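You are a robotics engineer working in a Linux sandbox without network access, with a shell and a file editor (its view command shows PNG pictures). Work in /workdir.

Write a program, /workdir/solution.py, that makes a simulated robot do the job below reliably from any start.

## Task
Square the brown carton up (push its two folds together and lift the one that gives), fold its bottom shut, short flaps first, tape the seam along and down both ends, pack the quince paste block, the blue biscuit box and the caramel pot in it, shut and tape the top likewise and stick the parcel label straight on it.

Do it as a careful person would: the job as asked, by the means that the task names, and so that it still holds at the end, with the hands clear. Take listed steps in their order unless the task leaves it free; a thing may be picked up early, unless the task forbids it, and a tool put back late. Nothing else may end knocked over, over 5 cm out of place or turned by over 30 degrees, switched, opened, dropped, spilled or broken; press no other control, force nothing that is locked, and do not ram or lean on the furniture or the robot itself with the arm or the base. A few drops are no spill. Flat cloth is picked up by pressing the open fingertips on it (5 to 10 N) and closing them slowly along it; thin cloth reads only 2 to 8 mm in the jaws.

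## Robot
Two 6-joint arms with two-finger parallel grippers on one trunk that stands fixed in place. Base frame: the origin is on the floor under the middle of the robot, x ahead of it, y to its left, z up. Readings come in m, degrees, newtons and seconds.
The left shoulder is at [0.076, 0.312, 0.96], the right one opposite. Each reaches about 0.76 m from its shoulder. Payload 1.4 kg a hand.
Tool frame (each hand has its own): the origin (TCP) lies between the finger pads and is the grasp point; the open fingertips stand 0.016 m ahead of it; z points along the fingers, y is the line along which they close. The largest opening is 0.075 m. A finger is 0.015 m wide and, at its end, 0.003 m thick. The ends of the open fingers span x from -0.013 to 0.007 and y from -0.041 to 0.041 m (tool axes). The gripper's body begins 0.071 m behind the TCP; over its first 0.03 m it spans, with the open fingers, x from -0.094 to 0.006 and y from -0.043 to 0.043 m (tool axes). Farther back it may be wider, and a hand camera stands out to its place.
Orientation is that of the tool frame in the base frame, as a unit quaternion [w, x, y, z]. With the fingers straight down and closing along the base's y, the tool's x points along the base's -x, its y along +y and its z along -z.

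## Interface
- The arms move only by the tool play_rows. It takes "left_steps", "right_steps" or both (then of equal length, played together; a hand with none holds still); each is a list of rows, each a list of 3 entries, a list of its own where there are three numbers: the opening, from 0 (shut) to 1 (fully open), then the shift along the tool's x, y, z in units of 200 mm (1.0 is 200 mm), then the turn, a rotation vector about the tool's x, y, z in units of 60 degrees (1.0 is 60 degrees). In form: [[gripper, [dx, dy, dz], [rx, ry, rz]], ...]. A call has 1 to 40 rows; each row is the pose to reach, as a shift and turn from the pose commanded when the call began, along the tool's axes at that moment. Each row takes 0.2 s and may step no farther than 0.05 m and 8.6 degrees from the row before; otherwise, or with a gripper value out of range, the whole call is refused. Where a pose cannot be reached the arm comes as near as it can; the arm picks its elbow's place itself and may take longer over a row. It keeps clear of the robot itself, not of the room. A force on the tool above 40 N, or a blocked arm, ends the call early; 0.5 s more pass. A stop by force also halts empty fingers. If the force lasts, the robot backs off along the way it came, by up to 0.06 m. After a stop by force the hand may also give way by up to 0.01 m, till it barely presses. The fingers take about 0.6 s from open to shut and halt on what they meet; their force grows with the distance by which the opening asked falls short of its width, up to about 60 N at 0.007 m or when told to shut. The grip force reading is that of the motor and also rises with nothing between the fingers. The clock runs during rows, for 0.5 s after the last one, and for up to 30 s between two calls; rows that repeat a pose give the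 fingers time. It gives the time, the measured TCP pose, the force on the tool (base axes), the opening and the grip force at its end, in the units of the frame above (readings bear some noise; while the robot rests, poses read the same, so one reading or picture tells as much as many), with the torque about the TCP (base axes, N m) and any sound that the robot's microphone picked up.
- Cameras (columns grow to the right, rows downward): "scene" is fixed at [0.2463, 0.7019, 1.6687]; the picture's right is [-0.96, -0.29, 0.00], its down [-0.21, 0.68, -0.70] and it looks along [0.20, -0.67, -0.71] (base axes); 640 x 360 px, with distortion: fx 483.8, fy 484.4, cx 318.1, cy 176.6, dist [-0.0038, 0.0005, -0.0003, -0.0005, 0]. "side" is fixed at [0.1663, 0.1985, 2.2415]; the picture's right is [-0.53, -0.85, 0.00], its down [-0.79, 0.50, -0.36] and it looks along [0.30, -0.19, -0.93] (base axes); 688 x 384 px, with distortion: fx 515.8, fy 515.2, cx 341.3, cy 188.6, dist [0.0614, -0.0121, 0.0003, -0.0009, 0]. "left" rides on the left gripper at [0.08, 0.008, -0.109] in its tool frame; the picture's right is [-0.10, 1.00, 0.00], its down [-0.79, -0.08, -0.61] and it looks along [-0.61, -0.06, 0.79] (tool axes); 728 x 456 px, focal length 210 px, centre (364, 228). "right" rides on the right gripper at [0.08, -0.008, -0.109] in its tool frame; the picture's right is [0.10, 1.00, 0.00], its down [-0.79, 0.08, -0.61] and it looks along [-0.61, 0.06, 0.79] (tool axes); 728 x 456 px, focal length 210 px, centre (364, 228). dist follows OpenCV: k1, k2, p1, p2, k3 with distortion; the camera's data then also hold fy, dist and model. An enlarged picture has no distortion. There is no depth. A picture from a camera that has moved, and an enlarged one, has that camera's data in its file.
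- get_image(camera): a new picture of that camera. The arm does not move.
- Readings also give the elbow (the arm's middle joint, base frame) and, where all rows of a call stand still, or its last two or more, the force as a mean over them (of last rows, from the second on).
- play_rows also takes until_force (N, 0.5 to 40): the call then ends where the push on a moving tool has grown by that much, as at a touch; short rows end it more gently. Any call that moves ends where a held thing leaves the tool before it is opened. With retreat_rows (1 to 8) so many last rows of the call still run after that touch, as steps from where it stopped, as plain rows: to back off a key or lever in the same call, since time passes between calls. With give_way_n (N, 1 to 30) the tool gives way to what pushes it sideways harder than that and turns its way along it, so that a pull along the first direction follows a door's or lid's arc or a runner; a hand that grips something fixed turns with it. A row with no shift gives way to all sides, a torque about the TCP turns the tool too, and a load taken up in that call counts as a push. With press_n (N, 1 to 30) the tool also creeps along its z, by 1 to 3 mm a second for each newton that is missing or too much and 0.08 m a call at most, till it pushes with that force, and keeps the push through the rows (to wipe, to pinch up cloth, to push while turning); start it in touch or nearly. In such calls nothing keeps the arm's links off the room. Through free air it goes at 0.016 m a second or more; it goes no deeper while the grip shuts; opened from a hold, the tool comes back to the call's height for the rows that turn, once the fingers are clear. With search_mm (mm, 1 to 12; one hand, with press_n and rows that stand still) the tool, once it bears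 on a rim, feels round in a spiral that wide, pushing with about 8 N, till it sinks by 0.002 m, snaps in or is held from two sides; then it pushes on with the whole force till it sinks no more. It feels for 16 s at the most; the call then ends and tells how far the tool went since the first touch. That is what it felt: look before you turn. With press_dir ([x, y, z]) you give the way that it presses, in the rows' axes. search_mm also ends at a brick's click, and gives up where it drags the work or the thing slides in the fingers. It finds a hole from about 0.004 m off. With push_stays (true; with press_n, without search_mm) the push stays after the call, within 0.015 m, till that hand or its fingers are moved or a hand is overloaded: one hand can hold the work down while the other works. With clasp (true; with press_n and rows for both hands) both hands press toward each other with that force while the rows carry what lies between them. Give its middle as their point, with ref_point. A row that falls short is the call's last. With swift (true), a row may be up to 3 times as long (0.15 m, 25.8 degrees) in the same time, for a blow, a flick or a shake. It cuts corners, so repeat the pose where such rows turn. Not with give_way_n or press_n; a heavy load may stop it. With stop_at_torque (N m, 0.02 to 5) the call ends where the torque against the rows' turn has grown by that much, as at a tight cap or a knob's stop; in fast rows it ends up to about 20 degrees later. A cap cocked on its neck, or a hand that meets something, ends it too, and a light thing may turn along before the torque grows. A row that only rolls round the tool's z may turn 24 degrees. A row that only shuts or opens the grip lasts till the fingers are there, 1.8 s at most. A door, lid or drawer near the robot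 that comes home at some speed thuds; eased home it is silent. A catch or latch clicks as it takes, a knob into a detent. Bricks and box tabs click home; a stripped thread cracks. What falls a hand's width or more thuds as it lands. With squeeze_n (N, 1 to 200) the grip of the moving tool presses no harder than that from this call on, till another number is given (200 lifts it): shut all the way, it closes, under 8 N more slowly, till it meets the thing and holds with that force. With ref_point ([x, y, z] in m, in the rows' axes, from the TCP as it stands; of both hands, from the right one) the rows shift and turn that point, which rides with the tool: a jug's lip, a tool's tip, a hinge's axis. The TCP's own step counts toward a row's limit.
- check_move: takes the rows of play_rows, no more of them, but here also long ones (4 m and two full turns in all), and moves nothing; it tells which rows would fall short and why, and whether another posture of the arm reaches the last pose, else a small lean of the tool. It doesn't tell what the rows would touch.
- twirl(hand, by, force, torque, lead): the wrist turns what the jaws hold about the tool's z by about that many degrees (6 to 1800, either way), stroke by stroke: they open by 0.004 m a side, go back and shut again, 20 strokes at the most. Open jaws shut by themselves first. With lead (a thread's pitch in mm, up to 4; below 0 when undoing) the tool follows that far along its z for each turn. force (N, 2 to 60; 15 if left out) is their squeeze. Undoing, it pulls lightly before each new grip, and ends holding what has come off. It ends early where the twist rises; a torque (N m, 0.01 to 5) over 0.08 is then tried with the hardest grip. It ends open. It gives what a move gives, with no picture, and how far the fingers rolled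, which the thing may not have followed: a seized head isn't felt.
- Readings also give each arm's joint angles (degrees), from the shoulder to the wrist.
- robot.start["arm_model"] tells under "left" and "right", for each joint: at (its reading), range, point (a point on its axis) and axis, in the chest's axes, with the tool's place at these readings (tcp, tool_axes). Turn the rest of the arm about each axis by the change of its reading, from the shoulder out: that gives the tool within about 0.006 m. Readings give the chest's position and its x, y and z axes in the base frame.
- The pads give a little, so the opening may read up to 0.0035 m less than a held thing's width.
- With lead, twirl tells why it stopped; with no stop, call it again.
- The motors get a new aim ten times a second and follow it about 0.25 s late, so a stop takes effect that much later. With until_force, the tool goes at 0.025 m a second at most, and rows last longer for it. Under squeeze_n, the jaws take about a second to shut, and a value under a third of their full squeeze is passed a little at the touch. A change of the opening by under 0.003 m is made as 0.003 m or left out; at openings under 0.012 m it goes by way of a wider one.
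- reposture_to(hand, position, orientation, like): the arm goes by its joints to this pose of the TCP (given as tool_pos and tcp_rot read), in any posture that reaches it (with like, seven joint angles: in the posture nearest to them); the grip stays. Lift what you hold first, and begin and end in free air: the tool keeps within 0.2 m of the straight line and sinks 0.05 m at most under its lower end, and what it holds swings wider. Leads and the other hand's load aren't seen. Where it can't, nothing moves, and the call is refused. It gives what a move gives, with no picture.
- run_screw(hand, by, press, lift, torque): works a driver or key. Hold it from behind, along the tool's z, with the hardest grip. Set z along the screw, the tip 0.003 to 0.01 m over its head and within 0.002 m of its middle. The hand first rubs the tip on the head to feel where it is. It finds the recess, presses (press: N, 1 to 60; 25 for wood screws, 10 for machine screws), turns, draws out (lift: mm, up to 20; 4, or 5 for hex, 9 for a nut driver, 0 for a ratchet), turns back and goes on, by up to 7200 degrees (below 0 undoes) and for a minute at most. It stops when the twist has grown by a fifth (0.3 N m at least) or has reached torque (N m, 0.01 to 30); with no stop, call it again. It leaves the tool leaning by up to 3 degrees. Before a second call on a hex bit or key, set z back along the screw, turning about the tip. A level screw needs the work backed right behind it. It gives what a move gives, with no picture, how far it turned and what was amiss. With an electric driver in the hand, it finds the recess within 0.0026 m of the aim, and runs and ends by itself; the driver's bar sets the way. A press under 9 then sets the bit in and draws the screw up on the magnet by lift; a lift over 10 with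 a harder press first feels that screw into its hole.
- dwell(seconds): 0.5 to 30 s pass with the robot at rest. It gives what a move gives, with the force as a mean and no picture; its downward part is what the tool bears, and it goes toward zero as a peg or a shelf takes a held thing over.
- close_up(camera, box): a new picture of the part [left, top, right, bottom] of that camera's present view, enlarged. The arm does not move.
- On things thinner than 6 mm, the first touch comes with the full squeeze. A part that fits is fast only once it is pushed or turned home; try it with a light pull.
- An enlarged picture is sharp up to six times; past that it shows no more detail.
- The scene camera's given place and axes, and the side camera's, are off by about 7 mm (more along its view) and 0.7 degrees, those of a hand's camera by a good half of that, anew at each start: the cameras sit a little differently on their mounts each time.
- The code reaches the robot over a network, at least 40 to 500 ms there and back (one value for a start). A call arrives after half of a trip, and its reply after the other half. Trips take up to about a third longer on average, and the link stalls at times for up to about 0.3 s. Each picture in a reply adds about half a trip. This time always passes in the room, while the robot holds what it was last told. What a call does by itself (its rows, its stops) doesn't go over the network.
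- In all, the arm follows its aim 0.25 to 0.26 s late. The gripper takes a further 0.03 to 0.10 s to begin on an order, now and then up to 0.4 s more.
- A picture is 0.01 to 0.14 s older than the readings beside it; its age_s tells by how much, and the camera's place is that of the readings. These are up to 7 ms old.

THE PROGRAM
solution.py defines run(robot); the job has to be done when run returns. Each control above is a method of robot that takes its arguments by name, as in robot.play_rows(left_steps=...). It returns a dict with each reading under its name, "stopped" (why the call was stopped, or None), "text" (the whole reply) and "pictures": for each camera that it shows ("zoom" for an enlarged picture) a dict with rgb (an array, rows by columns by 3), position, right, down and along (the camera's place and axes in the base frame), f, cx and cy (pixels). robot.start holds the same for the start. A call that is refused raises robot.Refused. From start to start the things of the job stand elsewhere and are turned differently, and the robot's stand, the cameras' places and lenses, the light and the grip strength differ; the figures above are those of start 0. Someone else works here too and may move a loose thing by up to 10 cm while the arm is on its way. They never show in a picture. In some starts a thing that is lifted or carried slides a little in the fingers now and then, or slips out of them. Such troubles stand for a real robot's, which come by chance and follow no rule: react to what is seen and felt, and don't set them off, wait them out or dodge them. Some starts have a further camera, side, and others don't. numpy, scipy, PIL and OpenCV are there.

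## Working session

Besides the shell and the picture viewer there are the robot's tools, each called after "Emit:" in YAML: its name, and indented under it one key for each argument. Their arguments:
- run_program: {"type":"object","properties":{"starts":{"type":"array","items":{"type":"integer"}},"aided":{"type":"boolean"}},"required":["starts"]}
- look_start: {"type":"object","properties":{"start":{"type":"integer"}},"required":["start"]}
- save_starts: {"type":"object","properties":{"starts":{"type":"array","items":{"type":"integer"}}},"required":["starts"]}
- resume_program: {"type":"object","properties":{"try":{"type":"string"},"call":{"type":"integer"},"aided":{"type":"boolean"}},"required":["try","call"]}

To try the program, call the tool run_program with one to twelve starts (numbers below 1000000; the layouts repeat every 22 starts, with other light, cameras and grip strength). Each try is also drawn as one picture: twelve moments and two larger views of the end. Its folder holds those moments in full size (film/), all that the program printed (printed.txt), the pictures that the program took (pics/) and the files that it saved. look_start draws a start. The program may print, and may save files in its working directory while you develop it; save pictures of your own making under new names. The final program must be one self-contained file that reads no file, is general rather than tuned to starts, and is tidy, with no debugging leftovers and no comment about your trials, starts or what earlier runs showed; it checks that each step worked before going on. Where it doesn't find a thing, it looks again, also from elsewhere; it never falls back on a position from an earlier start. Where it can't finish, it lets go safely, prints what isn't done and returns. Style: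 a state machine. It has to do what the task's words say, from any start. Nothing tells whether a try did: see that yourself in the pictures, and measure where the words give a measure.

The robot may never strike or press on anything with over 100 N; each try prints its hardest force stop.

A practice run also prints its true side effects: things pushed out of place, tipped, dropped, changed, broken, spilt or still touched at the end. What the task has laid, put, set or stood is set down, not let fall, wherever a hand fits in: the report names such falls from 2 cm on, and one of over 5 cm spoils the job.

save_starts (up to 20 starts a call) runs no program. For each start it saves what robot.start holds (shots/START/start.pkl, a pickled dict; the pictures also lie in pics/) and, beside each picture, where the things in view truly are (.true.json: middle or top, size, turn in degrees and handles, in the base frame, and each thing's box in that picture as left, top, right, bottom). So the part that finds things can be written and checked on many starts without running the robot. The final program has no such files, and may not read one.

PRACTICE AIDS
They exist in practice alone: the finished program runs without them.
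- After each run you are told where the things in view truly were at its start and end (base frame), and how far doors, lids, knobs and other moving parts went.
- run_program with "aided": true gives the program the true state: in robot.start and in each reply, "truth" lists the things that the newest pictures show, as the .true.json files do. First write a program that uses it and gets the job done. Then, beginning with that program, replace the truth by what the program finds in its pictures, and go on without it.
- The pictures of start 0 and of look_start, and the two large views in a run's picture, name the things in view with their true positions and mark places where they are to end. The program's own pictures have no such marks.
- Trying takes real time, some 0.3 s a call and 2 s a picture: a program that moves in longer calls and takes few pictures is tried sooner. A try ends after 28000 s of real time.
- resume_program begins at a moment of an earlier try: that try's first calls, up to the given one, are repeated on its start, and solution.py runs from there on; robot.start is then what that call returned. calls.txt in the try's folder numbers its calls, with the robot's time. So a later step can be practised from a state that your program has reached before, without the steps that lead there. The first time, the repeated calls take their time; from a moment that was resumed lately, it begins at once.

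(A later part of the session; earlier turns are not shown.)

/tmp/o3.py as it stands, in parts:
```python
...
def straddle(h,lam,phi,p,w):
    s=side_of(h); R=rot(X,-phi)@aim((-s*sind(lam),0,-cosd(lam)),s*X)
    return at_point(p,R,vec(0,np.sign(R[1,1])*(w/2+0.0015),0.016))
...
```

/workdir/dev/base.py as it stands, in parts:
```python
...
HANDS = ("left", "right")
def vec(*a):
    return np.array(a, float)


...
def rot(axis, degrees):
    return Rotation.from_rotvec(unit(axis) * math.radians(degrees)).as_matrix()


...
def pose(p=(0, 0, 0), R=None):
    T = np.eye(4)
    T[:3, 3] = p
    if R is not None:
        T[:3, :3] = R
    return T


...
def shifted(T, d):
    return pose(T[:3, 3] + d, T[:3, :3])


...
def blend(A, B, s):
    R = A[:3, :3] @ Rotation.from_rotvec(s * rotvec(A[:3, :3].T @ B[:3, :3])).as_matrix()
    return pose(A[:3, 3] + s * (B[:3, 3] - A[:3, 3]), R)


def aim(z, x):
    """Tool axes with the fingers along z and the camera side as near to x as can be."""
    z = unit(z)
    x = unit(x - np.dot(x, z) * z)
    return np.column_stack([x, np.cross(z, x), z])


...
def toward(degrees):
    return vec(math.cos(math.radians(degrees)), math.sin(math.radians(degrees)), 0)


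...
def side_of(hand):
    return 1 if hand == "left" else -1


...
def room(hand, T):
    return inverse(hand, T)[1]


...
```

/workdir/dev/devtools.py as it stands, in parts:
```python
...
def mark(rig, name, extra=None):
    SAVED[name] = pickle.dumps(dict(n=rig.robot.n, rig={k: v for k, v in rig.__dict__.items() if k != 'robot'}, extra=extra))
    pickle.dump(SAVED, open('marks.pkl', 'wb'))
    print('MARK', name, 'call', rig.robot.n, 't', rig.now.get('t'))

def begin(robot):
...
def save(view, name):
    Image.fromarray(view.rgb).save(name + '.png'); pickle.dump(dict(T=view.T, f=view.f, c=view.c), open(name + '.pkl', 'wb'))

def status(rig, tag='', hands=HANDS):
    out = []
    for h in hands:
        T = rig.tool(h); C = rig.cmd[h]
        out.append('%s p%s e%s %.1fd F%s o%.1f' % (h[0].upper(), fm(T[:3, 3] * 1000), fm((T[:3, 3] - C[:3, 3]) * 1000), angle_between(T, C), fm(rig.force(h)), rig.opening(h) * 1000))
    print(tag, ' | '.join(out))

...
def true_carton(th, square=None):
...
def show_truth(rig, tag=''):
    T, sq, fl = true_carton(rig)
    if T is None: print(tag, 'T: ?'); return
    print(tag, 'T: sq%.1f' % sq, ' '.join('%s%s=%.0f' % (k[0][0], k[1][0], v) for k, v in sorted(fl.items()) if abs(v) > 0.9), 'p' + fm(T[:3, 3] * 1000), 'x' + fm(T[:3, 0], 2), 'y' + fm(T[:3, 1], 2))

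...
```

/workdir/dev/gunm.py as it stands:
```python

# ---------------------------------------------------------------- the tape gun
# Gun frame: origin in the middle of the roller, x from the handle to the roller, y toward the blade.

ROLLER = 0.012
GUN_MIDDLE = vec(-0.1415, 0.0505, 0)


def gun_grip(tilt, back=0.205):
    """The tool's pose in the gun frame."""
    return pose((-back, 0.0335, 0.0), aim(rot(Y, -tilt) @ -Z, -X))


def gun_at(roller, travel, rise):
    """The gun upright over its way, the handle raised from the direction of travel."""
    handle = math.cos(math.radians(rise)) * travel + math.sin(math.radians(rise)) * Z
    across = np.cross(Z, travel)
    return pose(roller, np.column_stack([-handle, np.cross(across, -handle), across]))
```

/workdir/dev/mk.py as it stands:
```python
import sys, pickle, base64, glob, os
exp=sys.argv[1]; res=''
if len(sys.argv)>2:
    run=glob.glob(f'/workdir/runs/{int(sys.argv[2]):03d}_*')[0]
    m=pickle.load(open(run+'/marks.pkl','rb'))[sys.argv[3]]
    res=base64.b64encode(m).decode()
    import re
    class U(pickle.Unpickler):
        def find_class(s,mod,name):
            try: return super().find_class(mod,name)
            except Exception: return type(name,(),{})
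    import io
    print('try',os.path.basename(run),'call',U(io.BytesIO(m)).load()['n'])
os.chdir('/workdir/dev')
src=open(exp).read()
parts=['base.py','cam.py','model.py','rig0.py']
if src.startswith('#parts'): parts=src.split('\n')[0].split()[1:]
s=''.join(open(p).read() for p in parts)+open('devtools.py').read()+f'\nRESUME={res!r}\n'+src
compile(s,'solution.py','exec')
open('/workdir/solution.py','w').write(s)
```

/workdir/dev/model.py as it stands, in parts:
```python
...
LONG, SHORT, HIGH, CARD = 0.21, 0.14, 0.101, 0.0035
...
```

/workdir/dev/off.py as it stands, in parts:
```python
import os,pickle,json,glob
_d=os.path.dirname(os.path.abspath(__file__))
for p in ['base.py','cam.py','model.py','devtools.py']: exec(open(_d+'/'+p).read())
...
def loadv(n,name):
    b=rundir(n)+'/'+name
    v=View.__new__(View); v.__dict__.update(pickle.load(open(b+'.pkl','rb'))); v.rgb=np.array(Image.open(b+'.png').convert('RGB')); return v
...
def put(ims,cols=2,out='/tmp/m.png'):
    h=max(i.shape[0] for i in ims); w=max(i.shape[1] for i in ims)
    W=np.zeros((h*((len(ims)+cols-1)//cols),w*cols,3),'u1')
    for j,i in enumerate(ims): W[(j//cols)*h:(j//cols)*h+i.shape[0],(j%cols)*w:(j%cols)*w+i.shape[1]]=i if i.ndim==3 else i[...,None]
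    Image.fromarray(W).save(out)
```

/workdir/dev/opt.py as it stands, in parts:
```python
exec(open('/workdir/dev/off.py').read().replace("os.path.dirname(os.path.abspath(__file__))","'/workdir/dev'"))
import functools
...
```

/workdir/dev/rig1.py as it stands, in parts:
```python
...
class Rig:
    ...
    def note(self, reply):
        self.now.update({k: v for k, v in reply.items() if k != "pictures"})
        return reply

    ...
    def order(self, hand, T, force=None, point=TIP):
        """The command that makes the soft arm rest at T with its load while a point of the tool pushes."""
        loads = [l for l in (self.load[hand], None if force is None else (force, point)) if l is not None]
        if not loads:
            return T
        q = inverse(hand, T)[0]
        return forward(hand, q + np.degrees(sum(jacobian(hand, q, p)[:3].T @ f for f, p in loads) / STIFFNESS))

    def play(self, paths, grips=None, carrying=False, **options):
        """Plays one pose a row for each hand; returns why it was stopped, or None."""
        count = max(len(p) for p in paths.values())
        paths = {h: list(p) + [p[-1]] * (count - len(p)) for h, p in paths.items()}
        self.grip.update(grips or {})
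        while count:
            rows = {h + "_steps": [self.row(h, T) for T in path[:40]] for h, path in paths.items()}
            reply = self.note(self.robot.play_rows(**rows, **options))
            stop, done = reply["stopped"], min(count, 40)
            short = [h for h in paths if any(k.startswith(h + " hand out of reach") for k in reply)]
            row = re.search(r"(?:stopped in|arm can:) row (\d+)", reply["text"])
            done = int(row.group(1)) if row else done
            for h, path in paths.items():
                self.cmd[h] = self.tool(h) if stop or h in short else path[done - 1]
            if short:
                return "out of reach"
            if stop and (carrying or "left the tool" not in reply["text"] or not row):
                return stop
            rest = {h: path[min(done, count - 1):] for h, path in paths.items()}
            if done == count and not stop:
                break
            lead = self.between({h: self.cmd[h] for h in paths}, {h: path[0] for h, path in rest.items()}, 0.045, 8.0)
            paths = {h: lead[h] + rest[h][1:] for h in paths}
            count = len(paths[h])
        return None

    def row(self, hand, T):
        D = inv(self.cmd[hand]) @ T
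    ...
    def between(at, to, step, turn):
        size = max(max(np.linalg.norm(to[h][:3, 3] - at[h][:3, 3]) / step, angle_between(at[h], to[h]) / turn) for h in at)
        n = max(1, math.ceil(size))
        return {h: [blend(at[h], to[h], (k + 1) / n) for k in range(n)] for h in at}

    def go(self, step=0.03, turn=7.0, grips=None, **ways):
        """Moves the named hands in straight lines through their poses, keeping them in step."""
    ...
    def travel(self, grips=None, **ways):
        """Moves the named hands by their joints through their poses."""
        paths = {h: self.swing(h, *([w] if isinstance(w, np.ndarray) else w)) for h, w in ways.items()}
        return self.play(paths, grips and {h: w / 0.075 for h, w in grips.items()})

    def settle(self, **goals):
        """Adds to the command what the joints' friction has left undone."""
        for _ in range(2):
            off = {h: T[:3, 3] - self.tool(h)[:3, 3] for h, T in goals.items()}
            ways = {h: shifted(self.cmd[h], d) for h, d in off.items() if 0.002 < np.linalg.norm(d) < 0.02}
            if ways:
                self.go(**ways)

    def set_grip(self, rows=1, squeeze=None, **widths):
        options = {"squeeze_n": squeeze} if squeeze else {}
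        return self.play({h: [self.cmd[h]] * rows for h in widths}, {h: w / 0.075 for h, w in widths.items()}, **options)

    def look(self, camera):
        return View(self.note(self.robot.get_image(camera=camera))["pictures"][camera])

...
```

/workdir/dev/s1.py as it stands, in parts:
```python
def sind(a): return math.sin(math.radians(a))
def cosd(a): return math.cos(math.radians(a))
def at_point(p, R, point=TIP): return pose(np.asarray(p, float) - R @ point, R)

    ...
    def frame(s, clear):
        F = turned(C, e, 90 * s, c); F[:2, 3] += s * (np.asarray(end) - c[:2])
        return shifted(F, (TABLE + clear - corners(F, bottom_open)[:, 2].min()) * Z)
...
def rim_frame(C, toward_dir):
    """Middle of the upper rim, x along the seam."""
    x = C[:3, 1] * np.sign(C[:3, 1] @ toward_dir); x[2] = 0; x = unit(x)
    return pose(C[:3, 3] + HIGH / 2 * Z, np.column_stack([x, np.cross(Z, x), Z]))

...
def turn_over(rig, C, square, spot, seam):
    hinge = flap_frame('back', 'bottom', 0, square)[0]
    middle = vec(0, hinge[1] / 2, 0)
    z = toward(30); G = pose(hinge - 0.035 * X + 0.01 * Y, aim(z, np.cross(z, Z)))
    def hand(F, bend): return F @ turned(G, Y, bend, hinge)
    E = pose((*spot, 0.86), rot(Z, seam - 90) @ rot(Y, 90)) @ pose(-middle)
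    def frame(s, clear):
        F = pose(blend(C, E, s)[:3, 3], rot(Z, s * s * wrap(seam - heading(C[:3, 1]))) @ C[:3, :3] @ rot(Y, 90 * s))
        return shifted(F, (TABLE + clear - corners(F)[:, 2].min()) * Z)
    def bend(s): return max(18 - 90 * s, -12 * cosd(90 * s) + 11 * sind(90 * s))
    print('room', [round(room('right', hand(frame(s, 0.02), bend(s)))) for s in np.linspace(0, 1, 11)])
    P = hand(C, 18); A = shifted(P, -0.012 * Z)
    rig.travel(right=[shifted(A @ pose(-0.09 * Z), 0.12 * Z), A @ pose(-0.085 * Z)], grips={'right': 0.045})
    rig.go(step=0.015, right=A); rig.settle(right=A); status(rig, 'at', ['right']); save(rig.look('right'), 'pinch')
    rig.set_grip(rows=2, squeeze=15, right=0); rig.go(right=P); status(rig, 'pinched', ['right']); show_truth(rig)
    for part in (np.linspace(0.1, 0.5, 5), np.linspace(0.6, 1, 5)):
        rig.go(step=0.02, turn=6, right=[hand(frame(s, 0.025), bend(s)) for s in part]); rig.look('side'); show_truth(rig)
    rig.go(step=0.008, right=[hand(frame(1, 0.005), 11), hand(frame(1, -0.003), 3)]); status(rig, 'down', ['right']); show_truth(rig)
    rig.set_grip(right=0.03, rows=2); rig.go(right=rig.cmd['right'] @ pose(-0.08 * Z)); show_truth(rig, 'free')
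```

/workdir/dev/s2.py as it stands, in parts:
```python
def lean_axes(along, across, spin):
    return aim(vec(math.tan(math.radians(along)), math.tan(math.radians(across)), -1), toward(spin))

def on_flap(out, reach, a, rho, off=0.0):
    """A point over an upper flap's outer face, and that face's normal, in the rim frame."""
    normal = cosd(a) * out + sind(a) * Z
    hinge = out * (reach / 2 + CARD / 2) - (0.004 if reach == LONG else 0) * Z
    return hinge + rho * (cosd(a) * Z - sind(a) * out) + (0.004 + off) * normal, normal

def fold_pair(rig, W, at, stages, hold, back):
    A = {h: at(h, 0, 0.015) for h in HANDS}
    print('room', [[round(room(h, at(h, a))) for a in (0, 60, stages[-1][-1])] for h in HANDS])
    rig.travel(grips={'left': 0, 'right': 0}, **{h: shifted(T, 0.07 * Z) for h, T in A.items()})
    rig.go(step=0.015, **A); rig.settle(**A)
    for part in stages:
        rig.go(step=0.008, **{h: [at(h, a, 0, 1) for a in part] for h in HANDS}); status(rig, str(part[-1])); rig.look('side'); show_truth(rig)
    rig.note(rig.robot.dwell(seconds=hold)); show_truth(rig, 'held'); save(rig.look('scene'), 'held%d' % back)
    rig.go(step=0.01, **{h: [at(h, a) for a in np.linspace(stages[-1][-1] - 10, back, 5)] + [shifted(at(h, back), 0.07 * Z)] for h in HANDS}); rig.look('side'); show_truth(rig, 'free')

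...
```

```bash
cd /workdir/dev && python3 - <<'EOF'
s=open('s1.py').read()
s=s.replace("def bend(s): return max(18 - 90 * s, -12 * cosd(90 * s) + 11 * sind(90 * s))","def bend(s): return max(18 - 90 * s, -8 * cosd(90 * s) + 1 * sind(90 * s))")
s=s.replace("[hand(frame(1, 0.005), 11), hand(frame(1, -0.003), 3)]","[hand(frame(1, 0.005), 1), hand(frame(1, -0.003), 0)]")
open('s1.py','w').write(s)
s=open('s2.py').read()
s=s[:s.index('def fold_pair')]+'''def straddle(h, lean, p, normal, w, finger=1):
    s = side_of(h); R = rot(X, -lean) @ aim((-s * sind(40), 0, -cosd(40)), s * X)
    corner = np.interp(R[:, 0] @ normal, (-0.3, 0.3), (0.006, -0.011))
    point = vec(corner, finger * np.sign(R[1, 1]) * (w / 2 + 0.0015), 0.016)
    return at_point(p, R, point), point

def play_steps(rig, steps, step=0.008, turn=4.0, **options):
    """steps: list of ({hand: pose}, width)"""
    paths, at, w0, widths = {h: [] for h in steps[0][0]}, {h: rig.cmd[h] for h in steps[0][0]}, rig.grip[next(iter(steps[0][0]))] * 0.075, []
    for to, w in steps:
        part = rig.between(at, to, step, turn); n = len(next(iter(part.values())))
        for h in part: paths[h] += part[h]
        widths += list(np.linspace(w0, w, n + 1)[1:]); at, w0 = to, w
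    return rig.play(paths, widths=widths, **options)

def fold_three(rig, W):
    Rw = W[:3, :3]
    def short(a, off=0.0, force=0.0, lean=20, w=0.075):
        out = {}
        for h in HANDS:
            p, n = on_flap(side_of(h) * X, LONG, a, np.interp(a, (30, 90), (0.052, 0.047)), off - 0.002)
            T, point = straddle(h, lean, p - 0.032 * Y, n, w)
            out[h] = rig.order(h, W @ T, -force * Rw @ n, point)
        return out, w
    def long(a, rho, lean, w, force):
        out = {}
        for h in HANDS:
            p, n = on_flap(-Y, SHORT, a, rho, -0.002)
            T, point = straddle(h, lean, p + side_of(h) * 0.06 * X, Z, w, -1)
            out[h] = rig.order(h, W @ T, -force * Rw @ n, point)
        return out, w
    A = short(0, 0.02)[0]
    rig.travel(grips={h: 0.075 for h in HANDS}, **{h: shifted(T, 0.06 * Z) for h, T in A.items()})
    rig.go(step=0.015, **A); rig.settle(**A); status(rig, 'at')
    play_steps(rig, [short(a, 0, 5.5 * min(1, a / 60)) for a in np.linspace(0, 93, 7)]); status(rig, 'short'); rig.look('side'); show_truth(rig)
    save(rig.look('scene'), 'three0')
    play_steps(rig, [short(93, 0, 5, lean, w) for lean, w in ((28, 0.055), (35, 0.04), (42, 0.03))]); status(rig, 'lean'); rig.look('side'); show_truth(rig)
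    save(rig.look('scene'), 'three1')
    play_steps(rig, [long(*k) for k in ((48, 0.045, 40, 0.04, 2), (62, 0.048, 28, 0.05, 3), (78, 0.048, 16, 0.05, 4), (92, 0.048, 8, 0.05, 4.5))]); status(rig, 'long'); rig.look('side'); show_truth(rig)
    save(rig.look('scene'), 'three2')
    rig.note(rig.robot.dwell(seconds=5))
    play_steps(rig, [long(*k) for k in ((75, 0.05, 10, 0.05, 0), (45, 0.055, 20, 0.05, 0))], step=0.012)
    rig.go(**{h: shifted(rig.cmd[h], 0.07 * Z) for h in HANDS}); rig.look('side'); show_truth(rig, 'free')

def fold_last(rig, W, hold=5):
    def at(h, a, off=0.0, force=0.0):
        s = side_of(h)
        R = lean_axes(24 + 8 * s, -s * np.interp(a, (0, 90), (66, 51)), 172 - 22 * s)
        p, n = on_flap(s * Y, SHORT, a, np.interp(a, (40, 90), (0.052, 0.047)), off)
        return rig.order(h, W @ at_point(p, R), -force * W[:3, :3] @ n)
    A = {'left': at('left', 0, 0.015), 'right': at('right', 50, 0.015)}
    rig.travel(grips={'left': 0, 'right': 0}, **{h: shifted(T, 0.07 * Z) for h, T in A.items()})
    rig.go(step=0.015, **A)
    rig.go(step=0.008, right=[at('right', a, 0, f) for a, f in ((55, 1), (75, 5), (92, 12))]); status(rig, 'held'); rig.look('side'); show_truth(rig)
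    rig.go(step=0.008, left=[at('left', a, 0, 8 * min(1, a / 70)) for a in np.linspace(0, 92, 7)]); status(rig, 'last'); rig.look('side'); show_truth(rig)
    rig.note(rig.robot.dwell(seconds=hold)); save(rig.look('scene'), 'last')
    rig.go(step=0.012, **{h: [at(h, 75), at(h, 45), shifted(at(h, 45), 0.07 * Z)] for h in HANDS}); rig.look('side'); show_truth(rig, 'free')

def carry_by_flap(rig, W, goal, side=1):
    G = pose((0, side * 0.072, 0.035), lean_axes(38, 0, 180))
    A = W @ G
    print('room', [round(room('right', blend(W, goal, s) @ G)) for s in (0, .5, 1)])
    rig.travel(right=A @ pose(-0.09 * Z), grips={'right': 0.04})
    rig.go(step=0.015, right=A); rig.settle(right=A)
    rig.set_grip(rows=2, squeeze=25, right=0); status(rig, 'pinched', ['right'])
    rig.go(step=0.02, turn=6, right=[blend(W, goal, s) @ G for s in np.linspace(0.1, 1, 10)]); rig.settle(right=goal @ G)
    rig.set_grip(right=0.03, rows=2); rig.go(right=rig.cmd['right'] @ pose(-0.09 * Z)); rig.look('side'); show_truth(rig, 'carried')
'''
open('s2.py','w').write(s)
s=open('rig1.py').read()
s=s.replace("def play(self, paths, grips=None, carrying=False, **options):","def play(self, paths, grips=None, carrying=False, widths=None, **options):")
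s=s.replace('''            reply = self.note(self.robot.play_rows(**rows, **options))
''','''            if widths is not None:
                for part in rows.values():
                    for r, w in zip(part, widths):
                        r[0] = float(w / 0.075)
            reply = self.note(self.robot.play_rows(**rows, **options))
''')
s=s.replace('''            if short:
''','''            if widths is not None:
                self.grip.update({h: widths[done - 1] / 0.075 for h in paths})
                widths = widths[min(done, count - 1):]
            if short:
''')
s=s.replace('''            count = len(paths[h])
''','''            count = len(paths[h])
            if widths is not None:
                widths = [widths[0]] * (count - len(widths)) + widths
''')
open('rig1.py','w').write(s)
EOF
cat > e15.py <<'EOF'
#parts base.py cam.py model.py gunm.py rig1.py s1.py s2.py
def run(robot):
    rig,_=begin(robot)
    rig.look('side'); C,sq,_=true_carton(rig)
    turn_over(rig,C,sq,(0.44,-0.07),90); mark(rig,'turned')
    rig.look('side'); C,sq,_=true_carton(rig); W=rim_frame(C,Y)
    fold_three(rig,W); mark(rig,'three')
    rig.travel(left=pose((0.35,0.2,1.0),aim(-Z,-X)))
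    C,sq,_=true_carton(rig); W=rim_frame(C,Y)
    carry_by_flap(rig,W,pose((0.46,-0.2,W[2,3]),rot(Z,-12))); mark(rig,'carried')
    C,sq,_=true_carton(rig); W=rim_frame(C,X)
    fold_last(rig,W); mark(rig,'long')
EOF
python3 mk.py e15.py 20 tube
```

```text
try 020_start13 call 20
```

Emit:
resume_program:
  try: "020_start13"
  call: 20
  aided: true

```text
start 13: the program ran to its end; ended at 166 s after 54 calls; force stops 0; side effects: none; picture: runs/024_start13/film.png
truly, at the start (base frame, m): brown carton middle [0.475, -0.08, 0.742], turned -90.0 degrees; quince paste block middle [0.361, 0.182, 0.758], turned -178.0 degrees; brown carton inside top [0.43, -0.08, 0.813], turned -90.0 degrees; blue biscuit box middle [0.61, 0.275, 0.761], turned -114.0 degrees; caramel pot middle [0.45, 0.358, 0.764], turned 125.0 degrees; parcel label middle [0.665, 0.11, 0.815], turned -90.0 degrees; brown carton front bottom flap middle [0.389, -0.08, 0.742], turned to 0.0 degrees (shut 90.0, open 0.0); brown carton left bottom flap middle [0.393, -0.045, 0.748], turned to 0.0 degrees (shut 90.0, open 0.0); brown carton back bottom flap middle [0.389, -0.22, 0.751], turned to 0.0 degrees (shut 90.0, open 0.0); brown carton right bottom flap middle [0.393, -0.255, 0.744], turned to -0.0 degrees (shut 90.0, open 0.0); brown carton left wall middle [0.475, -0.045, 0.748], turned to 2.0 degrees (shut 90.0, open 0.0); brown carton back wall middle [0.475, -0.22, 0.751], turned to 178.0 degrees (shut 90.0, open 0.0); brown carton right wall middle [0.475, -0.255, 0.744], turned to 2.0 degrees (shut 90.0, open 0.0); brown carton left top flap middle [0.557, -0.045, 0.748], turned to 0.0 degrees (shut 90.0, open 0.0); brown carton front top flap middle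 [0.561, -0.08, 0.742], turned to 0.0 degrees (shut 90.0, open 0.0); brown carton back top flap middle [0.561, -0.22, 0.751], turned to 0.0 degrees (shut 90.0, open 0.0)
truly, at the end (base frame, m): brown carton middle [0.516, -0.046, 0.861], turned 169.0 degrees; quince paste block middle [0.366, 0.197, 0.758], turned 172.0 degrees; brown carton inside top [0.503, -0.116, 0.906], turned 169.0 degrees; blue biscuit box middle [0.61, 0.275, 0.761], turned -114.0 degrees; caramel pot middle [0.45, 0.358, 0.764], turned 125.0 degrees; parcel label middle [0.665, 0.11, 0.815], turned -90.0 degrees; brown carton front bottom flap middle [0.516, -0.047, 0.948], turned to 1.4 degrees (shut 90.0, open 0.0); brown carton back bottom flap middle [0.489, -0.188, 0.947], turned to -0.6 degrees (shut 90.0, open 0.0); brown carton right bottom flap middle [0.402, -0.098, 0.943], turned to 7.9 degrees (shut 90.0, open 0.0); brown carton left bottom flap middle [0.584, -0.132, 0.934], turned to 42.2 degrees (shut 90.0, open 0.0); brown carton back wall middle [0.489, -0.187, 0.861], turned to 90.2 degrees (shut 90.0, open 0.0); brown carton right wall middle [0.397, -0.097, 0.861], turned to 89.8 degrees (shut 90.0, open 0.0); brown carton left wall middle [0.608, -0.136, 0.861], turned to 89.8 degrees (shut 90.0, open 0.0); brown carton back top flap middle [0.49, -0.182, 0.775], turned to 8.3 degrees (shut 90.0, open 0.0); brown carton front top flap middle [0.515, -0.048, 0.775], turned to 4.5 degrees (shut 90.0, open 0.0); brown carton right top flap middle [0.397, -0.096, 0.779], turned to -0.8 degrees (shut 90.0, open 0.0)
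truly, parts that move: brown carton front bottom flap turns from 90 (shut) to 0 (open) degrees: 0 at the start, -4.5 to 2.7 on the way, 1.4 at the end; brown carton left bottom flap turns from 90 (shut) to 0 (open) degrees: 0 at the start, 0 to 74.4 on the way, 42.2 at the end; brown carton back bottom flap turns from 90 (shut) to 0 (open) degrees: 0 at the start, -13 to 2.9 on the way, -0.6 at the end; brown carton right bottom flap turns from 90 (shut) to 0 (open) degrees: -0 at the start, -0 to 20.1 on the way, 7.9 at the end; brown carton left wall turns from 90 (shut) to 0 (open) degrees: 2 at the start, 2 to 96 on the way, 89.8 at the end; brown carton back wall turns from 90 (shut) to 0 (open) degrees: 178 at the start, 84 to 178 on the way, 90.2 at the end; brown carton right wall turns from 90 (shut) to 0 (open) degrees: 2 at the start, 2 to 96 on the way, 89.8 at the end; brown carton left top flap turns from 90 (shut) to 0 (open) degrees: 0 at the start, -0.8 to 1.6 on the way, 1.4 at the end
R p(387,-62,904) e(3,0,8) 2.3d F(2,-0,-1) o3.2
 T: sq90.6 bb=-11 p(463,-74,819) x(1.00,-0.00,-0.07) y(0.00,1.00,0.00)
 T: sq90.3  p(446,-72,893) x(0.74,-0.02,-0.67) y(0.01,1.00,-0.02)
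   [call 31 play_rows] right hand out of reach, approached as far as the arm can: row 10 (row 10: joint 4 at its end (1 is at the shoulder); short by 0.005 m and 2.0 degrees)
 T: sq90.1 bb=-2 p(436,-68,890) x(0.03,-0.04,-1.00) y(0.03,1.00,-0.04)
down R p(513,-56,948) e(1,2,3) 1.0d F(6,2,3) o3.0
 T: sq90.0  p(439,-64,863) x(-0.00,-0.02,-1.00) y(0.03,1.00,-0.02)
   [call 35 play_rows] right hand out of reach, approached as far as the arm can: row 2 (row 2: joint 4 at its end (1 is at the shoulder); short by 0.018 m and 0.0 degrees)
free T: sq90.0  p(439,-66,861) x(-0.00,0.00,-1.00) y(0.03,1.00,0.00)
MARK turned call 35 t 90.3
at L p(509,79,978) e(-1,-0,-0) 0.6d F(1,-1,0) o75.0 | R p(503,-216,980) e(1,-4,-1) 0.2d F(1,-1,0) o74.6
short L p(512,31,940) e(22,18,38) 6.6d F(-0,8,10) o74.7 | R p(503,-177,929) e(18,-33,19) 7.2d F(-3,-11,8) o74.2
 T: sq86.3 bt=7 fb=-3 lb=70 rb=15 p(449,-52,861) x(-0.00,0.00,-1.00) y(0.00,1.00,0.00)
lean L p(487,38,939) e(34,23,51) 8.8d F(1,11,19) o34.7 | R p(476,-162,933) e(28,-19,39) 8.2d F(-0,-9,9) o31.5
 T: sq86.3 bb=2 bt=-1 fb=-2 lb=63 rb=20 p(417,-41,860) x(0.04,0.00,-1.00) y(-0.08,1.00,-0.00)
long L p(461,22,933) e(39,10,32) 9.8d F(-0,5,6) o49.4 | R p(424,-151,917) e(6,-12,11) 3.0d F(-3,-4,6) o49.9
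 T: sq86.1 bt=-4 fb=-4 lb=74 rb=8 p(370,-24,861) x(0.01,0.00,-1.00) y(-0.04,1.00,-0.00)
free T: sq86.1 bb=-1 fb=-2 lb=43 rb=8 p(386,-18,875) x(0.28,-0.01,-0.96) y(0.03,1.00,-0.00)
MARK three call 53 t 120.2
room [48, 60, 49]
   [call 57 play_rows] stopped in row 1 (right hand): the held thing left the tool; the commanded pose is now the measured one
pinched R p(323,-11,972) e(8,5,11) 2.8d F(-0,-2,1) o2.9
carried T: sq89.3 bt=2 fb=-1 ft=5 lb=42 rb=8 p(508,-79,861) x(-0.00,-0.00,-1.00) y(0.98,-0.18,-0.00)
MARK carried call 64 t 140.8
held L p(524,26,971) e(1,1,1) 0.3d F(1,2,1) o0.0 | R p(498,-112,973) e(25,25,112) 20.4d F(-4,-4,23) o0.0
 T: sq89.9 bb=3 bt=-9 fb=3 ft=17 lb=42 rb=8 p(511,-62,860) x(-0.00,-0.01,-1.00) y(0.98,-0.18,0.00)
last L p(511,-13,889) e(20,8,21) 4.6d F(-3,6,2) o0.0 | R p(503,-124,963) e(30,13,102) 16.7d F(-4,-6,25) o0.0
 T: sq90.6 bb=3 fb=1 ft=2 lb=42 lt=1 rb=8 p(502,-101,859) x(0.00,0.03,-1.00) y(0.98,-0.18,-0.00)
free T: sq89.8 bt=8 fb=1 ft=4 lb=42 rb=8 p(503,-117,861) x(0.00,0.00,-1.00) y(0.98,-0.18,0.00)
MARK long call 74 t 165.3
```

```bash
cd /workdir && python3 - <<'EOF'
exec(open('dev/off.py').read().replace("os.path.dirname(os.path.abspath(__file__))","'/workdir/dev'"))
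ims=[]
for n in ('three0','three1'):
    v=loadv(24,n); ims.append(cv2.resize(v.rgb[20:260,120:440],None,fx=2.2,fy=2.2,interpolation=cv2.INTER_CUBIC))
put(ims)
EOF
ls runs/024_start13/pics | head -30
```

```text
032_side.json
032_side.png
038_right.json
038_right.png
043_side.json
043_side.png
046_side.json
046_side.png
050_side.json
050_side.png
058_side.json
058_side.png
059_scene.json
059_scene.png
061_side.json
061_side.png
062_scene.json
062_scene.png
064_side.json
064_side.png
065_scene.json
065_scene.png
070_side.json
070_side.png
084_side.json
084_side.png
089_side.json
089_side.png
091_side.json
091_side.png
```

View /tmp/m.png

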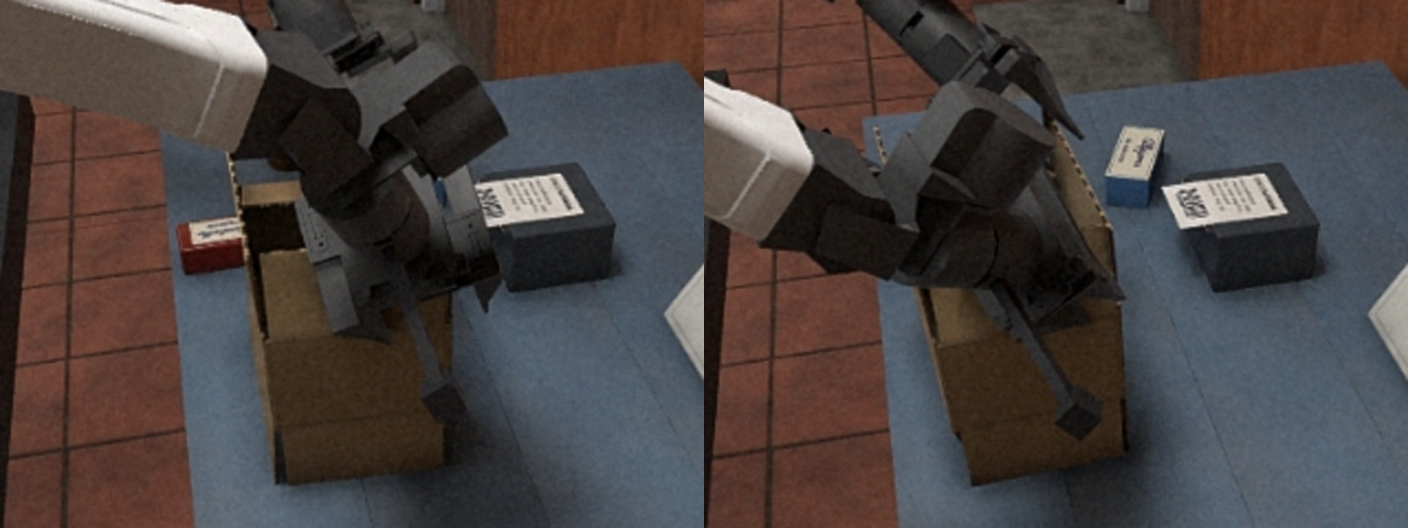

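```bash
cd /workdir/dev && python3 - <<'EOF'
s=open('s1.py').read()
s=s.replace("z = toward(30); G = pose(hinge - 0.035 * X + 0.01 * Y","z = toward(42); G = pose(hinge - 0.037 * X + 0.01 * Y")
s=s.replace("rig.go(right=rig.cmd['right'] @ pose(-0.08 * Z)); show_truth(rig, 'free')","rig.go(right=rig.cmd['right'] @ pose(-0.085 * Z)); show_truth(rig, 'free')")
open('s1.py','w').write(s)
s=open('s2.py').read()
s=s.replace("np.interp(a, (30, 90), (0.052, 0.047)), off - 0.002)","np.interp(a, (0, 30, 90), (0.052, 0.058, 0.05)), off - 0.002)")
s=s.replace("out[h] = rig.order(h, W @ T, -force * Rw @ n, point)\n        return out, w\n    def long","push = on_flap(side_of(h) * X, LONG, a - 15 * sind(2 * min(a, 90)), 0)[1]\n            out[h] = rig.order(h, W @ T, -force * Rw @ push, point)\n        return out, w\n    def long")
s=s.replace("""    play_steps(rig, [short(a, 0, 5.5 * min(1, a / 60)) for a in np.linspace(0, 93, 7)]); status(rig, 'short'); rig.look('side'); show_truth(rig)
""","""    for part in ((0, 15, 30), (45, 60), (75, 93)):
        play_steps(rig, [short(a, 0, 2 if a == 0 else 4.5) for a in part]); status(rig, 'short'); rig.look('side'); show_truth(rig)
    fl = true_carton(rig)[2]; mark(rig, 'short')
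    assert min(v for k, v in fl.items() if k[0] in ('left', 'right') and v > 5) > 75
""")
open('s2.py','w').write(s)
EOF
python3 mk.py e15.py 20 tube
```

```text
try 020_start13 call 20
```

Emit:
resume_program:
  try: "020_start13"
  call: 20
  aided: true

```text
start 13: the program ran to its end; ended at 167 s after 57 calls; force stops 0; side effects: none; picture: runs/025_start13/film.png
truly, at the start (base frame, m): brown carton middle [0.475, -0.08, 0.742], turned -90.0 degrees; quince paste block middle [0.361, 0.182, 0.758], turned -178.0 degrees; brown carton inside top [0.43, -0.08, 0.813], turned -90.0 degrees; blue biscuit box middle [0.61, 0.275, 0.761], turned -114.0 degrees; caramel pot middle [0.45, 0.358, 0.764], turned 125.0 degrees; parcel label middle [0.665, 0.11, 0.815], turned -90.0 degrees; brown carton front bottom flap middle [0.389, -0.08, 0.742], turned to 0.0 degrees (shut 90.0, open 0.0); brown carton left bottom flap middle [0.393, -0.045, 0.748], turned to 0.0 degrees (shut 90.0, open 0.0); brown carton back bottom flap middle [0.389, -0.22, 0.751], turned to 0.0 degrees (shut 90.0, open 0.0); brown carton right bottom flap middle [0.393, -0.255, 0.744], turned to -0.0 degrees (shut 90.0, open 0.0); brown carton left wall middle [0.475, -0.045, 0.748], turned to 2.0 degrees (shut 90.0, open 0.0); brown carton back wall middle [0.475, -0.22, 0.751], turned to 178.0 degrees (shut 90.0, open 0.0); brown carton right wall middle [0.475, -0.255, 0.744], turned to 2.0 degrees (shut 90.0, open 0.0); brown carton left top flap middle [0.557, -0.045, 0.748], turned to 0.0 degrees (shut 90.0, open 0.0); brown carton front top flap middle [0.561, -0.08, 0.742], turned to 0.0 degrees (shut 90.0, open 0.0); brown carton back top flap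 middle [0.561, -0.22, 0.751], turned to 0.0 degrees (shut 90.0, open 0.0)
truly, at the end (base frame, m): brown carton middle [0.476, -0.124, 0.861], turned 168.0 degrees; quince paste block middle [0.361, 0.182, 0.758], turned -178.0 degrees; brown carton inside top [0.461, -0.194, 0.906], turned 168.0 degrees; blue biscuit box middle [0.61, 0.275, 0.761], turned -114.0 degrees; caramel pot middle [0.45, 0.358, 0.764], turned 125.0 degrees; parcel label middle [0.665, 0.11, 0.815], turned -90.0 degrees; brown carton back bottom flap middle [0.446, -0.262, 0.948], turned to 4.4 degrees (shut 90.0, open 0.0); brown carton front bottom flap middle [0.476, -0.125, 0.948], turned to 1.4 degrees (shut 90.0, open 0.0); brown carton right bottom flap middle [0.384, -0.178, 0.929], turned to 53.4 degrees (shut 90.0, open 0.0); brown carton left bottom flap middle [0.538, -0.211, 0.931], turned to 49.6 degrees (shut 90.0, open 0.0); brown carton back wall middle [0.445, -0.265, 0.861], turned to 90.3 degrees (shut 90.0, open 0.0); brown carton right wall middle [0.356, -0.172, 0.861], turned to 89.7 degrees (shut 90.0, open 0.0); brown carton left wall middle [0.565, -0.217, 0.861], turned to 89.7 degrees (shut 90.0, open 0.0); brown carton back top flap middle [0.445, -0.264, 0.775], turned to 1.1 degrees (shut 90.0, open 0.0); brown carton front top flap middle [0.476, -0.124, 0.775], turned to -0.1 degrees (shut 90.0, open 0.0); brown carton right top flap middle [0.357, -0.172, 0.779], turned to 1.3 degrees (shut 90.0, open 0.0)
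truly, parts that move: brown carton front bottom flap turns from 90 (shut) to 0 (open) degrees: 0 at the start, 0 to 4.1 on the way, 1.4 at the end; brown carton left bottom flap turns from 90 (shut) to 0 (open) degrees: 0 at the start, 0 to 86.4 on the way, 49.6 at the end; brown carton back bottom flap turns from 90 (shut) to 0 (open) degrees: 0 at the start, -12.4 to 21.3 on the way, 4.4 at the end; brown carton right bottom flap turns from 90 (shut) to 0 (open) degrees: -0 at the start, -0 to 102.7 on the way, 53.4 at the end; brown carton left wall turns from 90 (shut) to 0 (open) degrees: 2 at the start, 2 to 92.4 on the way, 89.7 at the end; brown carton back wall turns from 90 (shut) to 0 (open) degrees: 178 at the start, 87.6 to 178 on the way, 90.3 at the end; brown carton right wall turns from 90 (shut) to 0 (open) degrees: 2 at the start, 2 to 92.4 on the way, 89.7 at the end; brown carton left top flap turns from 90 (shut) to 0 (open) degrees: 0 at the start, 0 to 0 on the way, 0 at the end
,-63,886) e(0,-3,2) 0.3d F(-3,0,-3) o45.0
pinched R p(386,-62,908) e(3,-0,11) 2.9d F(1,3,-2) o3.2
 T: sq91.0 bb=-10 ft=3 p(468,-76,820) x(1.00,0.04,-0.09) y(-0.04,1.00,-0.00)
 T: sq90.2  p(450,-75,889) x(0.74,0.01,-0.68) y(-0.01,1.00,0.01)
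 T: sq90.2 bb=-2 p(434,-72,881) x(-0.01,-0.02,-1.00) y(0.02,1.00,-0.02)
down R p(511,-59,954) e(-1,-2,8) 0.6d F(6,2,4) o3.0
 T: sq90.2 bb=-1 p(436,-71,861) x(-0.00,0.00,-1.00) y(0.03,1.00,0.00)
free T: sq90.2 bb=-1 p(436,-71,861) x(-0.00,0.00,-1.00) y(0.03,1.00,0.00)
MARK turned call 34 t 90.6
at L p(508,75,977) e(1,0,-1) 0.4d F(1,0,0) o75.0 | R p(500,-220,979) e(-0,-2,7) 0.5d F(1,-1,-0) o74.6
short L p(504,23,980) e(5,17,2) 2.8d F(-1,6,1) o74.9 | R p(498,-174,978) e(3,-21,1) 3.9d F(-0,-5,1) o74.6
 T: sq88.9 bb=-1 lb=26 rb=25 p(437,-73,861) x(0.00,-0.00,-1.00) y(0.05,1.00,-0.00)
short L p(502,0,961) e(10,12,12) 2.8d F(-5,6,1) o74.9 | R p(498,-152,962) e(9,-19,11) 3.9d F(1,-4,4) o74.6
 T: sq89.1 bb=-1 lb=54 rb=54 p(437,-73,861) x(-0.00,0.00,-1.00) y(0.04,1.00,0.00)
short L p(503,-8,936) e(13,-10,28) 5.5d F(0,0,4) o74.9 | R p(498,-144,940) e(13,-1,26) 4.8d F(1,0,4) o74.4
 T: sq89.1 bb=-1 lb=83 rb=86 p(437,-73,861) x(0.00,-0.00,-1.00) y(0.04,1.00,-0.00)
MARK short call 45 t 105.0
lean L p(476,-5,929) e(26,-13,41) 8.9d F(3,-1,4) o30.4 | R p(467,-140,929) e(22,5,35) 7.5d F(3,-2,4) o48.0
 T: sq87.8 bb=21 bt=-2 lb=80 rb=101 p(408,-70,861) x(0.00,0.00,-1.00) y(-0.01,1.00,0.00)
long L p(433,-2,925) e(14,-10,24) 6.0d F(-2,0,3) o50.1 | R p(424,-141,926) e(9,4,20) 4.5d F(-5,0,4) o50.4
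 T: sq87.2 bb=2 bt=-2 lb=86 rb=90 rt=1 p(348,-70,859) x(0.03,0.00,-1.00) y(-0.04,1.00,-0.00)
free T: sq88.8 bb=4 lb=49 rb=65 rt=1 p(357,-79,859) x(0.03,-0.00,-1.00) y(0.00,1.00,-0.00)
MARK three call 56 t 121.8
room [47, 56, 52]
pinched R p(286,-78,943) e(-0,-2,2) 0.5d F(-0,-1,0) o2.9
carried T: sq89.8 bb=4 fb=1 lb=49 rb=54 rt=1 p(462,-198,861) x(0.00,-0.00,-1.00) y(0.98,-0.21,0.00)
MARK carried call 67 t 142.6
held L p(485,-89,975) e(5,5,4) 0.8d F(1,2,1) o0.0 | R p(451,-232,975) e(18,19,99) 18.9d F(-4,-5,24) o0.0
 T: sq89.7 bb=4 bt=-10 fb=4 ft=14 lb=49 rb=53 rt=1 p(467,-176,860) x(-0.00,-0.01,-1.00) y(0.98,-0.21,0.00)
last L p(488,-119,913) e(42,14,56) 8.8d F(1,10,12) o0.0 | R p(454,-243,970) e(20,8,94) 16.5d F(-5,-9,27) o0.0
 T: sq89.7 bb=4 fb=2 ft=-9 lb=50 rb=53 rt=1 p(461,-205,860) x(0.00,0.01,-1.00) y(0.98,-0.21,-0.00)
free T: sq89.7 bb=4 bt=1 fb=1 lb=50 rb=53 rt=1 p(461,-195,861) x(-0.00,-0.00,-1.00) y(0.98,-0.21,-0.00)
MARK long call 77 t 166.6
```

```bash
cd /workdir/dev && python3 - <<'EOF'
s=open('s2.py').read()
s=s.replace("def fold_three(rig, W):","def fold_three(rig, W, skip=False):")
a=s.index("    A = short(0, 0.02)[0]"); b=s.index("    save(rig.look('scene'), 'three2')")
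s=s[:a]+'''    if not skip:
        A = short(0, 0.02)[0]
        rig.travel(grips={h: 0.075 for h in HANDS}, **{h: shifted(T, 0.06 * Z) for h, T in A.items()})
        rig.go(step=0.015, **A); rig.settle(**A); status(rig, 'at')
        play_steps(rig, [short(a, 0, 2 if a == 0 else 4.5) for a in np.linspace(0, 90, 7)])
    play_steps(rig, [short(106, 0, 6)], squeeze_n=200); status(rig, 'short'); rig.look('side'); show_truth(rig)
    for k in ((28, 0.055), (35, 0.04), (42, 0.028)):
        play_steps(rig, [short(106, 0, 6, *k)]); status(rig, 'lean'); rig.look('side'); show_truth(rig)
    save(rig.look('scene'), 'three1'); mark(rig, 'lean')
    assert true_carton(rig)[2]['back', 'bottom'] > 30
    for k in ((48, 0.045, 40, 0.04, 2), (62, 0.048, 28, 0.05, 3), (78, 0.048, 16, 0.05, 4), (92, 0.048, 8, 0.05, 4.5)):
        play_steps(rig, [long(*k)]); status(rig, 'long'); rig.look('side'); show_truth(rig)
'''+s[b:]
open('s2.py','w').write(s)
EOF
cat > e16.py <<'EOF'
#parts base.py cam.py model.py gunm.py rig1.py s1.py s2.py
def run(robot):
    rig,_=begin(robot)
    C,sq,_=true_carton(rig); W=rim_frame(C,Y)
    fold_three(rig,W,True); mark(rig,'three')
    C,sq,fl=true_carton(rig); W=rim_frame(C,Y)
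    assert fl['back','bottom']>40
    rig.travel(left=pose((0.35,0.2,1.0),aim(-Z,-X)))
    carry_by_flap(rig,W,pose((0.46,-0.2,W[2,3]),rot(Z,-12))); mark(rig,'carried')
    C,sq,_=true_carton(rig); W=rim_frame(C,X)
    fold_last(rig,W); mark(rig,'long')
EOF
python3 mk.py e16.py 25 short
```

```text
try 025_start13 call 45
```

Emit:
resume_program:
  try: "025_start13"
  call: 45
  aided: true

```text
start 13: the program crashed; ended at 130 s after 22 calls; force stops 0; side effects: none; picture: runs/026_start13/film.png
truly, at the start (base frame, m): brown carton middle [0.475, -0.08, 0.742], turned -90.0 degrees; quince paste block middle [0.361, 0.182, 0.758], turned -178.0 degrees; brown carton inside top [0.43, -0.08, 0.813], turned -90.0 degrees; blue biscuit box middle [0.61, 0.275, 0.761], turned -114.0 degrees; caramel pot middle [0.45, 0.358, 0.764], turned 125.0 degrees; parcel label middle [0.665, 0.11, 0.815], turned -90.0 degrees; brown carton front bottom flap middle [0.389, -0.08, 0.742], turned to 0.0 degrees (shut 90.0, open 0.0); brown carton left bottom flap middle [0.393, -0.045, 0.748], turned to 0.0 degrees (shut 90.0, open 0.0); brown carton back bottom flap middle [0.389, -0.22, 0.751], turned to 0.0 degrees (shut 90.0, open 0.0); brown carton right bottom flap middle [0.393, -0.255, 0.744], turned to -0.0 degrees (shut 90.0, open 0.0); brown carton left wall middle [0.475, -0.045, 0.748], turned to 2.0 degrees (shut 90.0, open 0.0); brown carton back wall middle [0.475, -0.22, 0.751], turned to 178.0 degrees (shut 90.0, open 0.0); brown carton right wall middle [0.475, -0.255, 0.744], turned to 2.0 degrees (shut 90.0, open 0.0); brown carton left top flap middle [0.557, -0.045, 0.748], turned to 0.0 degrees (shut 90.0, open 0.0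); brown carton front top flap middle [0.561, -0.08, 0.742], turned to 0.0 degrees (shut 90.0, open 0.0); brown carton back top flap middle [0.561, -0.22, 0.751], turned to 0.0 degrees (shut 90.0, open 0.0)
truly, at the end (base frame, m): brown carton middle [0.307, -0.072, 0.861], turned -92.0 degrees; quince paste block middle [0.361, 0.182, 0.758], turned -178.0 degrees; brown carton inside top [0.378, -0.074, 0.906], turned -92.0 degrees; blue biscuit box middle [0.61, 0.275, 0.761], turned -114.0 degrees; caramel pot middle [0.45, 0.358, 0.764], turned 125.0 degrees; parcel label middle [0.665, 0.11, 0.815], turned -90.0 degrees; brown carton back bottom flap middle [0.443, -0.079, 0.947], turned to 12.4 degrees (shut 90.0, open 0.0); brown carton left bottom flap middle [0.38, -0.003, 0.92], turned to 71.2 degrees (shut 90.0, open 0.0); brown carton right bottom flap middle [0.377, -0.147, 0.913], turned to 81.6 degrees (shut 90.0, open 0.0); brown carton front bottom flap middle [0.307, -0.072, 0.948], turned to 0.6 degrees (shut 90.0, open 0.0); brown carton back wall middle [0.45, -0.08, 0.861], turned to 91.3 degrees (shut 90.0, open 0.0); brown carton right wall middle [0.375, -0.183, 0.861], turned to 88.7 degrees (shut 90.0, open 0.0); brown carton left wall middle [0.382, 0.031, 0.861], turned to 88.7 degrees (shut 90.0, open 0.0); brown carton right top flap middle [0.375, -0.183, 0.779], turned to -0.0 degrees (shut 90.0, open 0.0); brown carton left top flap middle [0.382, 0.031, 0.779], turned to -0.0 degrees (shut 90.0, open 0.0); brown carton back top flap middle [0.449, -0.079, 0.775], turned to 1.7 degrees (shut 90.0, open 0.0)
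truly, parts that move: brown carton front bottom flap turns from 90 (shut) to 0 (open) degrees: 0 at the start, 0 to 0.6 on the way, 0.6 at the end; brown carton left bottom flap turns from 90 (shut) to 0 (open) degrees: 0 at the start, 0 to 112.1 on the way, 71.2 at the end; brown carton back bottom flap turns from 90 (shut) to 0 (open) degrees: 0 at the start, -12.4 to 35.8 on the way, 12.4 at the end; brown carton right bottom flap turns from 90 (shut) to 0 (open) degrees: -0 at the start, -0 to 122 on the way, 81.6 at the end; brown carton left wall turns from 90 (shut) to 0 (open) degrees: 2 at the start, 2 to 92.4 on the way, 88.7 at the end; brown carton back wall turns from 90 (shut) to 0 (open) degrees: 178 at the start, 87.6 to 178 on the way, 91.3 at the end; brown carton right wall turns from 90 (shut) to 0 (open) degrees: 2 at the start, 2 to 92.4 on the way, 88.7 at the end; brown carton left top flap turns from 90 (shut) to 0 (open) degrees: 0 at the start, 0 to 0 on the way, -0 at the end
short L p(502,-4,915) e(13,-16,29) 6.1d F(2,-1,4) o74.9 | R p(497,-149,920) e(15,8,25) 5.8d F(-1,1,4) o74.6
 T: sq89.1 lb=108 rb=113 p(437,-73,861) x(-0.00,0.00,-1.00) y(0.04,1.00,0.00)
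lean L p(490,-2,910) e(19,-16,29) 7.1d F(6,-3,4) o55.0 | R p(479,-150,914) e(16,8,24) 5.8d F(3,1,5) o55.7
 T: sq88.8 bb=12 bt=-1 lb=112 rb=122 p(425,-72,861) x(0.00,0.00,-1.00) y(0.03,1.00,0.00)
lean L p(479,0,907) e(21,-16,33) 7.3d F(2,-2,4) o40.2 | R p(472,-149,913) e(22,9,31) 7.3d F(2,-0,5) o40.2
 T: sq88.1 bb=21 bt=-2 lb=112 rb=121 p(410,-70,861) x(0.00,0.00,-1.00) y(0.02,1.00,0.00)
lean L p(473,1,903) e(23,-17,37) 8.2d F(3,-1,4) o28.5 | R p(465,-150,911) e(25,8,37) 8.0d F(4,-0,5) o28.5
 T: sq88.1 bb=36 bt=-2 lb=112 rb=122 p(407,-70,861) x(0.00,0.00,-1.00) y(0.01,1.00,0.00)
MARK lean call 54 t 111.3
long L p(447,-3,929) e(7,1,5) 1.8d F(4,-2,0) o38.2 | R p(442,-143,935) e(8,-3,9) 2.5d F(0,0,-0) o39.7
 T: sq87.3 bb=16 bt=-2 lb=85 rb=93 p(377,-69,861) x(-0.00,0.00,-1.00) y(0.01,1.00,0.00)
long L p(427,-4,926) e(7,-5,12) 3.0d F(-1,1,1) o49.9 | R p(420,-140,930) e(7,3,14) 2.8d F(-0,-0,2) o50.6
 T: sq87.3 bb=16 bt=-2 lb=90 rb=97 p(370,-70,861) x(0.00,0.00,-1.00) y(0.00,1.00,0.00)
long L p(422,-2,918) e(7,-7,12) 3.0d F(-4,1,0) o50.1 | R p(417,-142,925) e(9,4,14) 3.8d F(-0,-0,1) o50.6
 T: sq87.3 bb=16 bt=-2 lb=97 rb=98 p(370,-70,861) x(0.00,0.00,-1.00) y(0.00,1.00,0.00)
long L p(429,-2,918) e(7,-8,18) 3.7d F(-5,2,2) o49.9 | R p(424,-143,922) e(8,4,16) 4.0d F(-3,-1,5) o50.6
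 T: sq87.3 bb=13 bt=2 lb=95 rb=97 p(375,-70,862) x(-0.00,0.00,-1.00) y(0.00,1.00,0.00)
free T: sq88.7 bb=12 bt=2 lb=71 rb=82 p(379,-74,861) x(-0.00,0.00,-1.00) y(0.03,1.00,0.00)
MARK three call 67 t 129.2
Traceback (most recent call last):
  File "solution.py", line 731, in run
    assert fl['back','bottom']>40
           ^^^^^^^^^^^^^^^^^^^^^^
AssertionError
```

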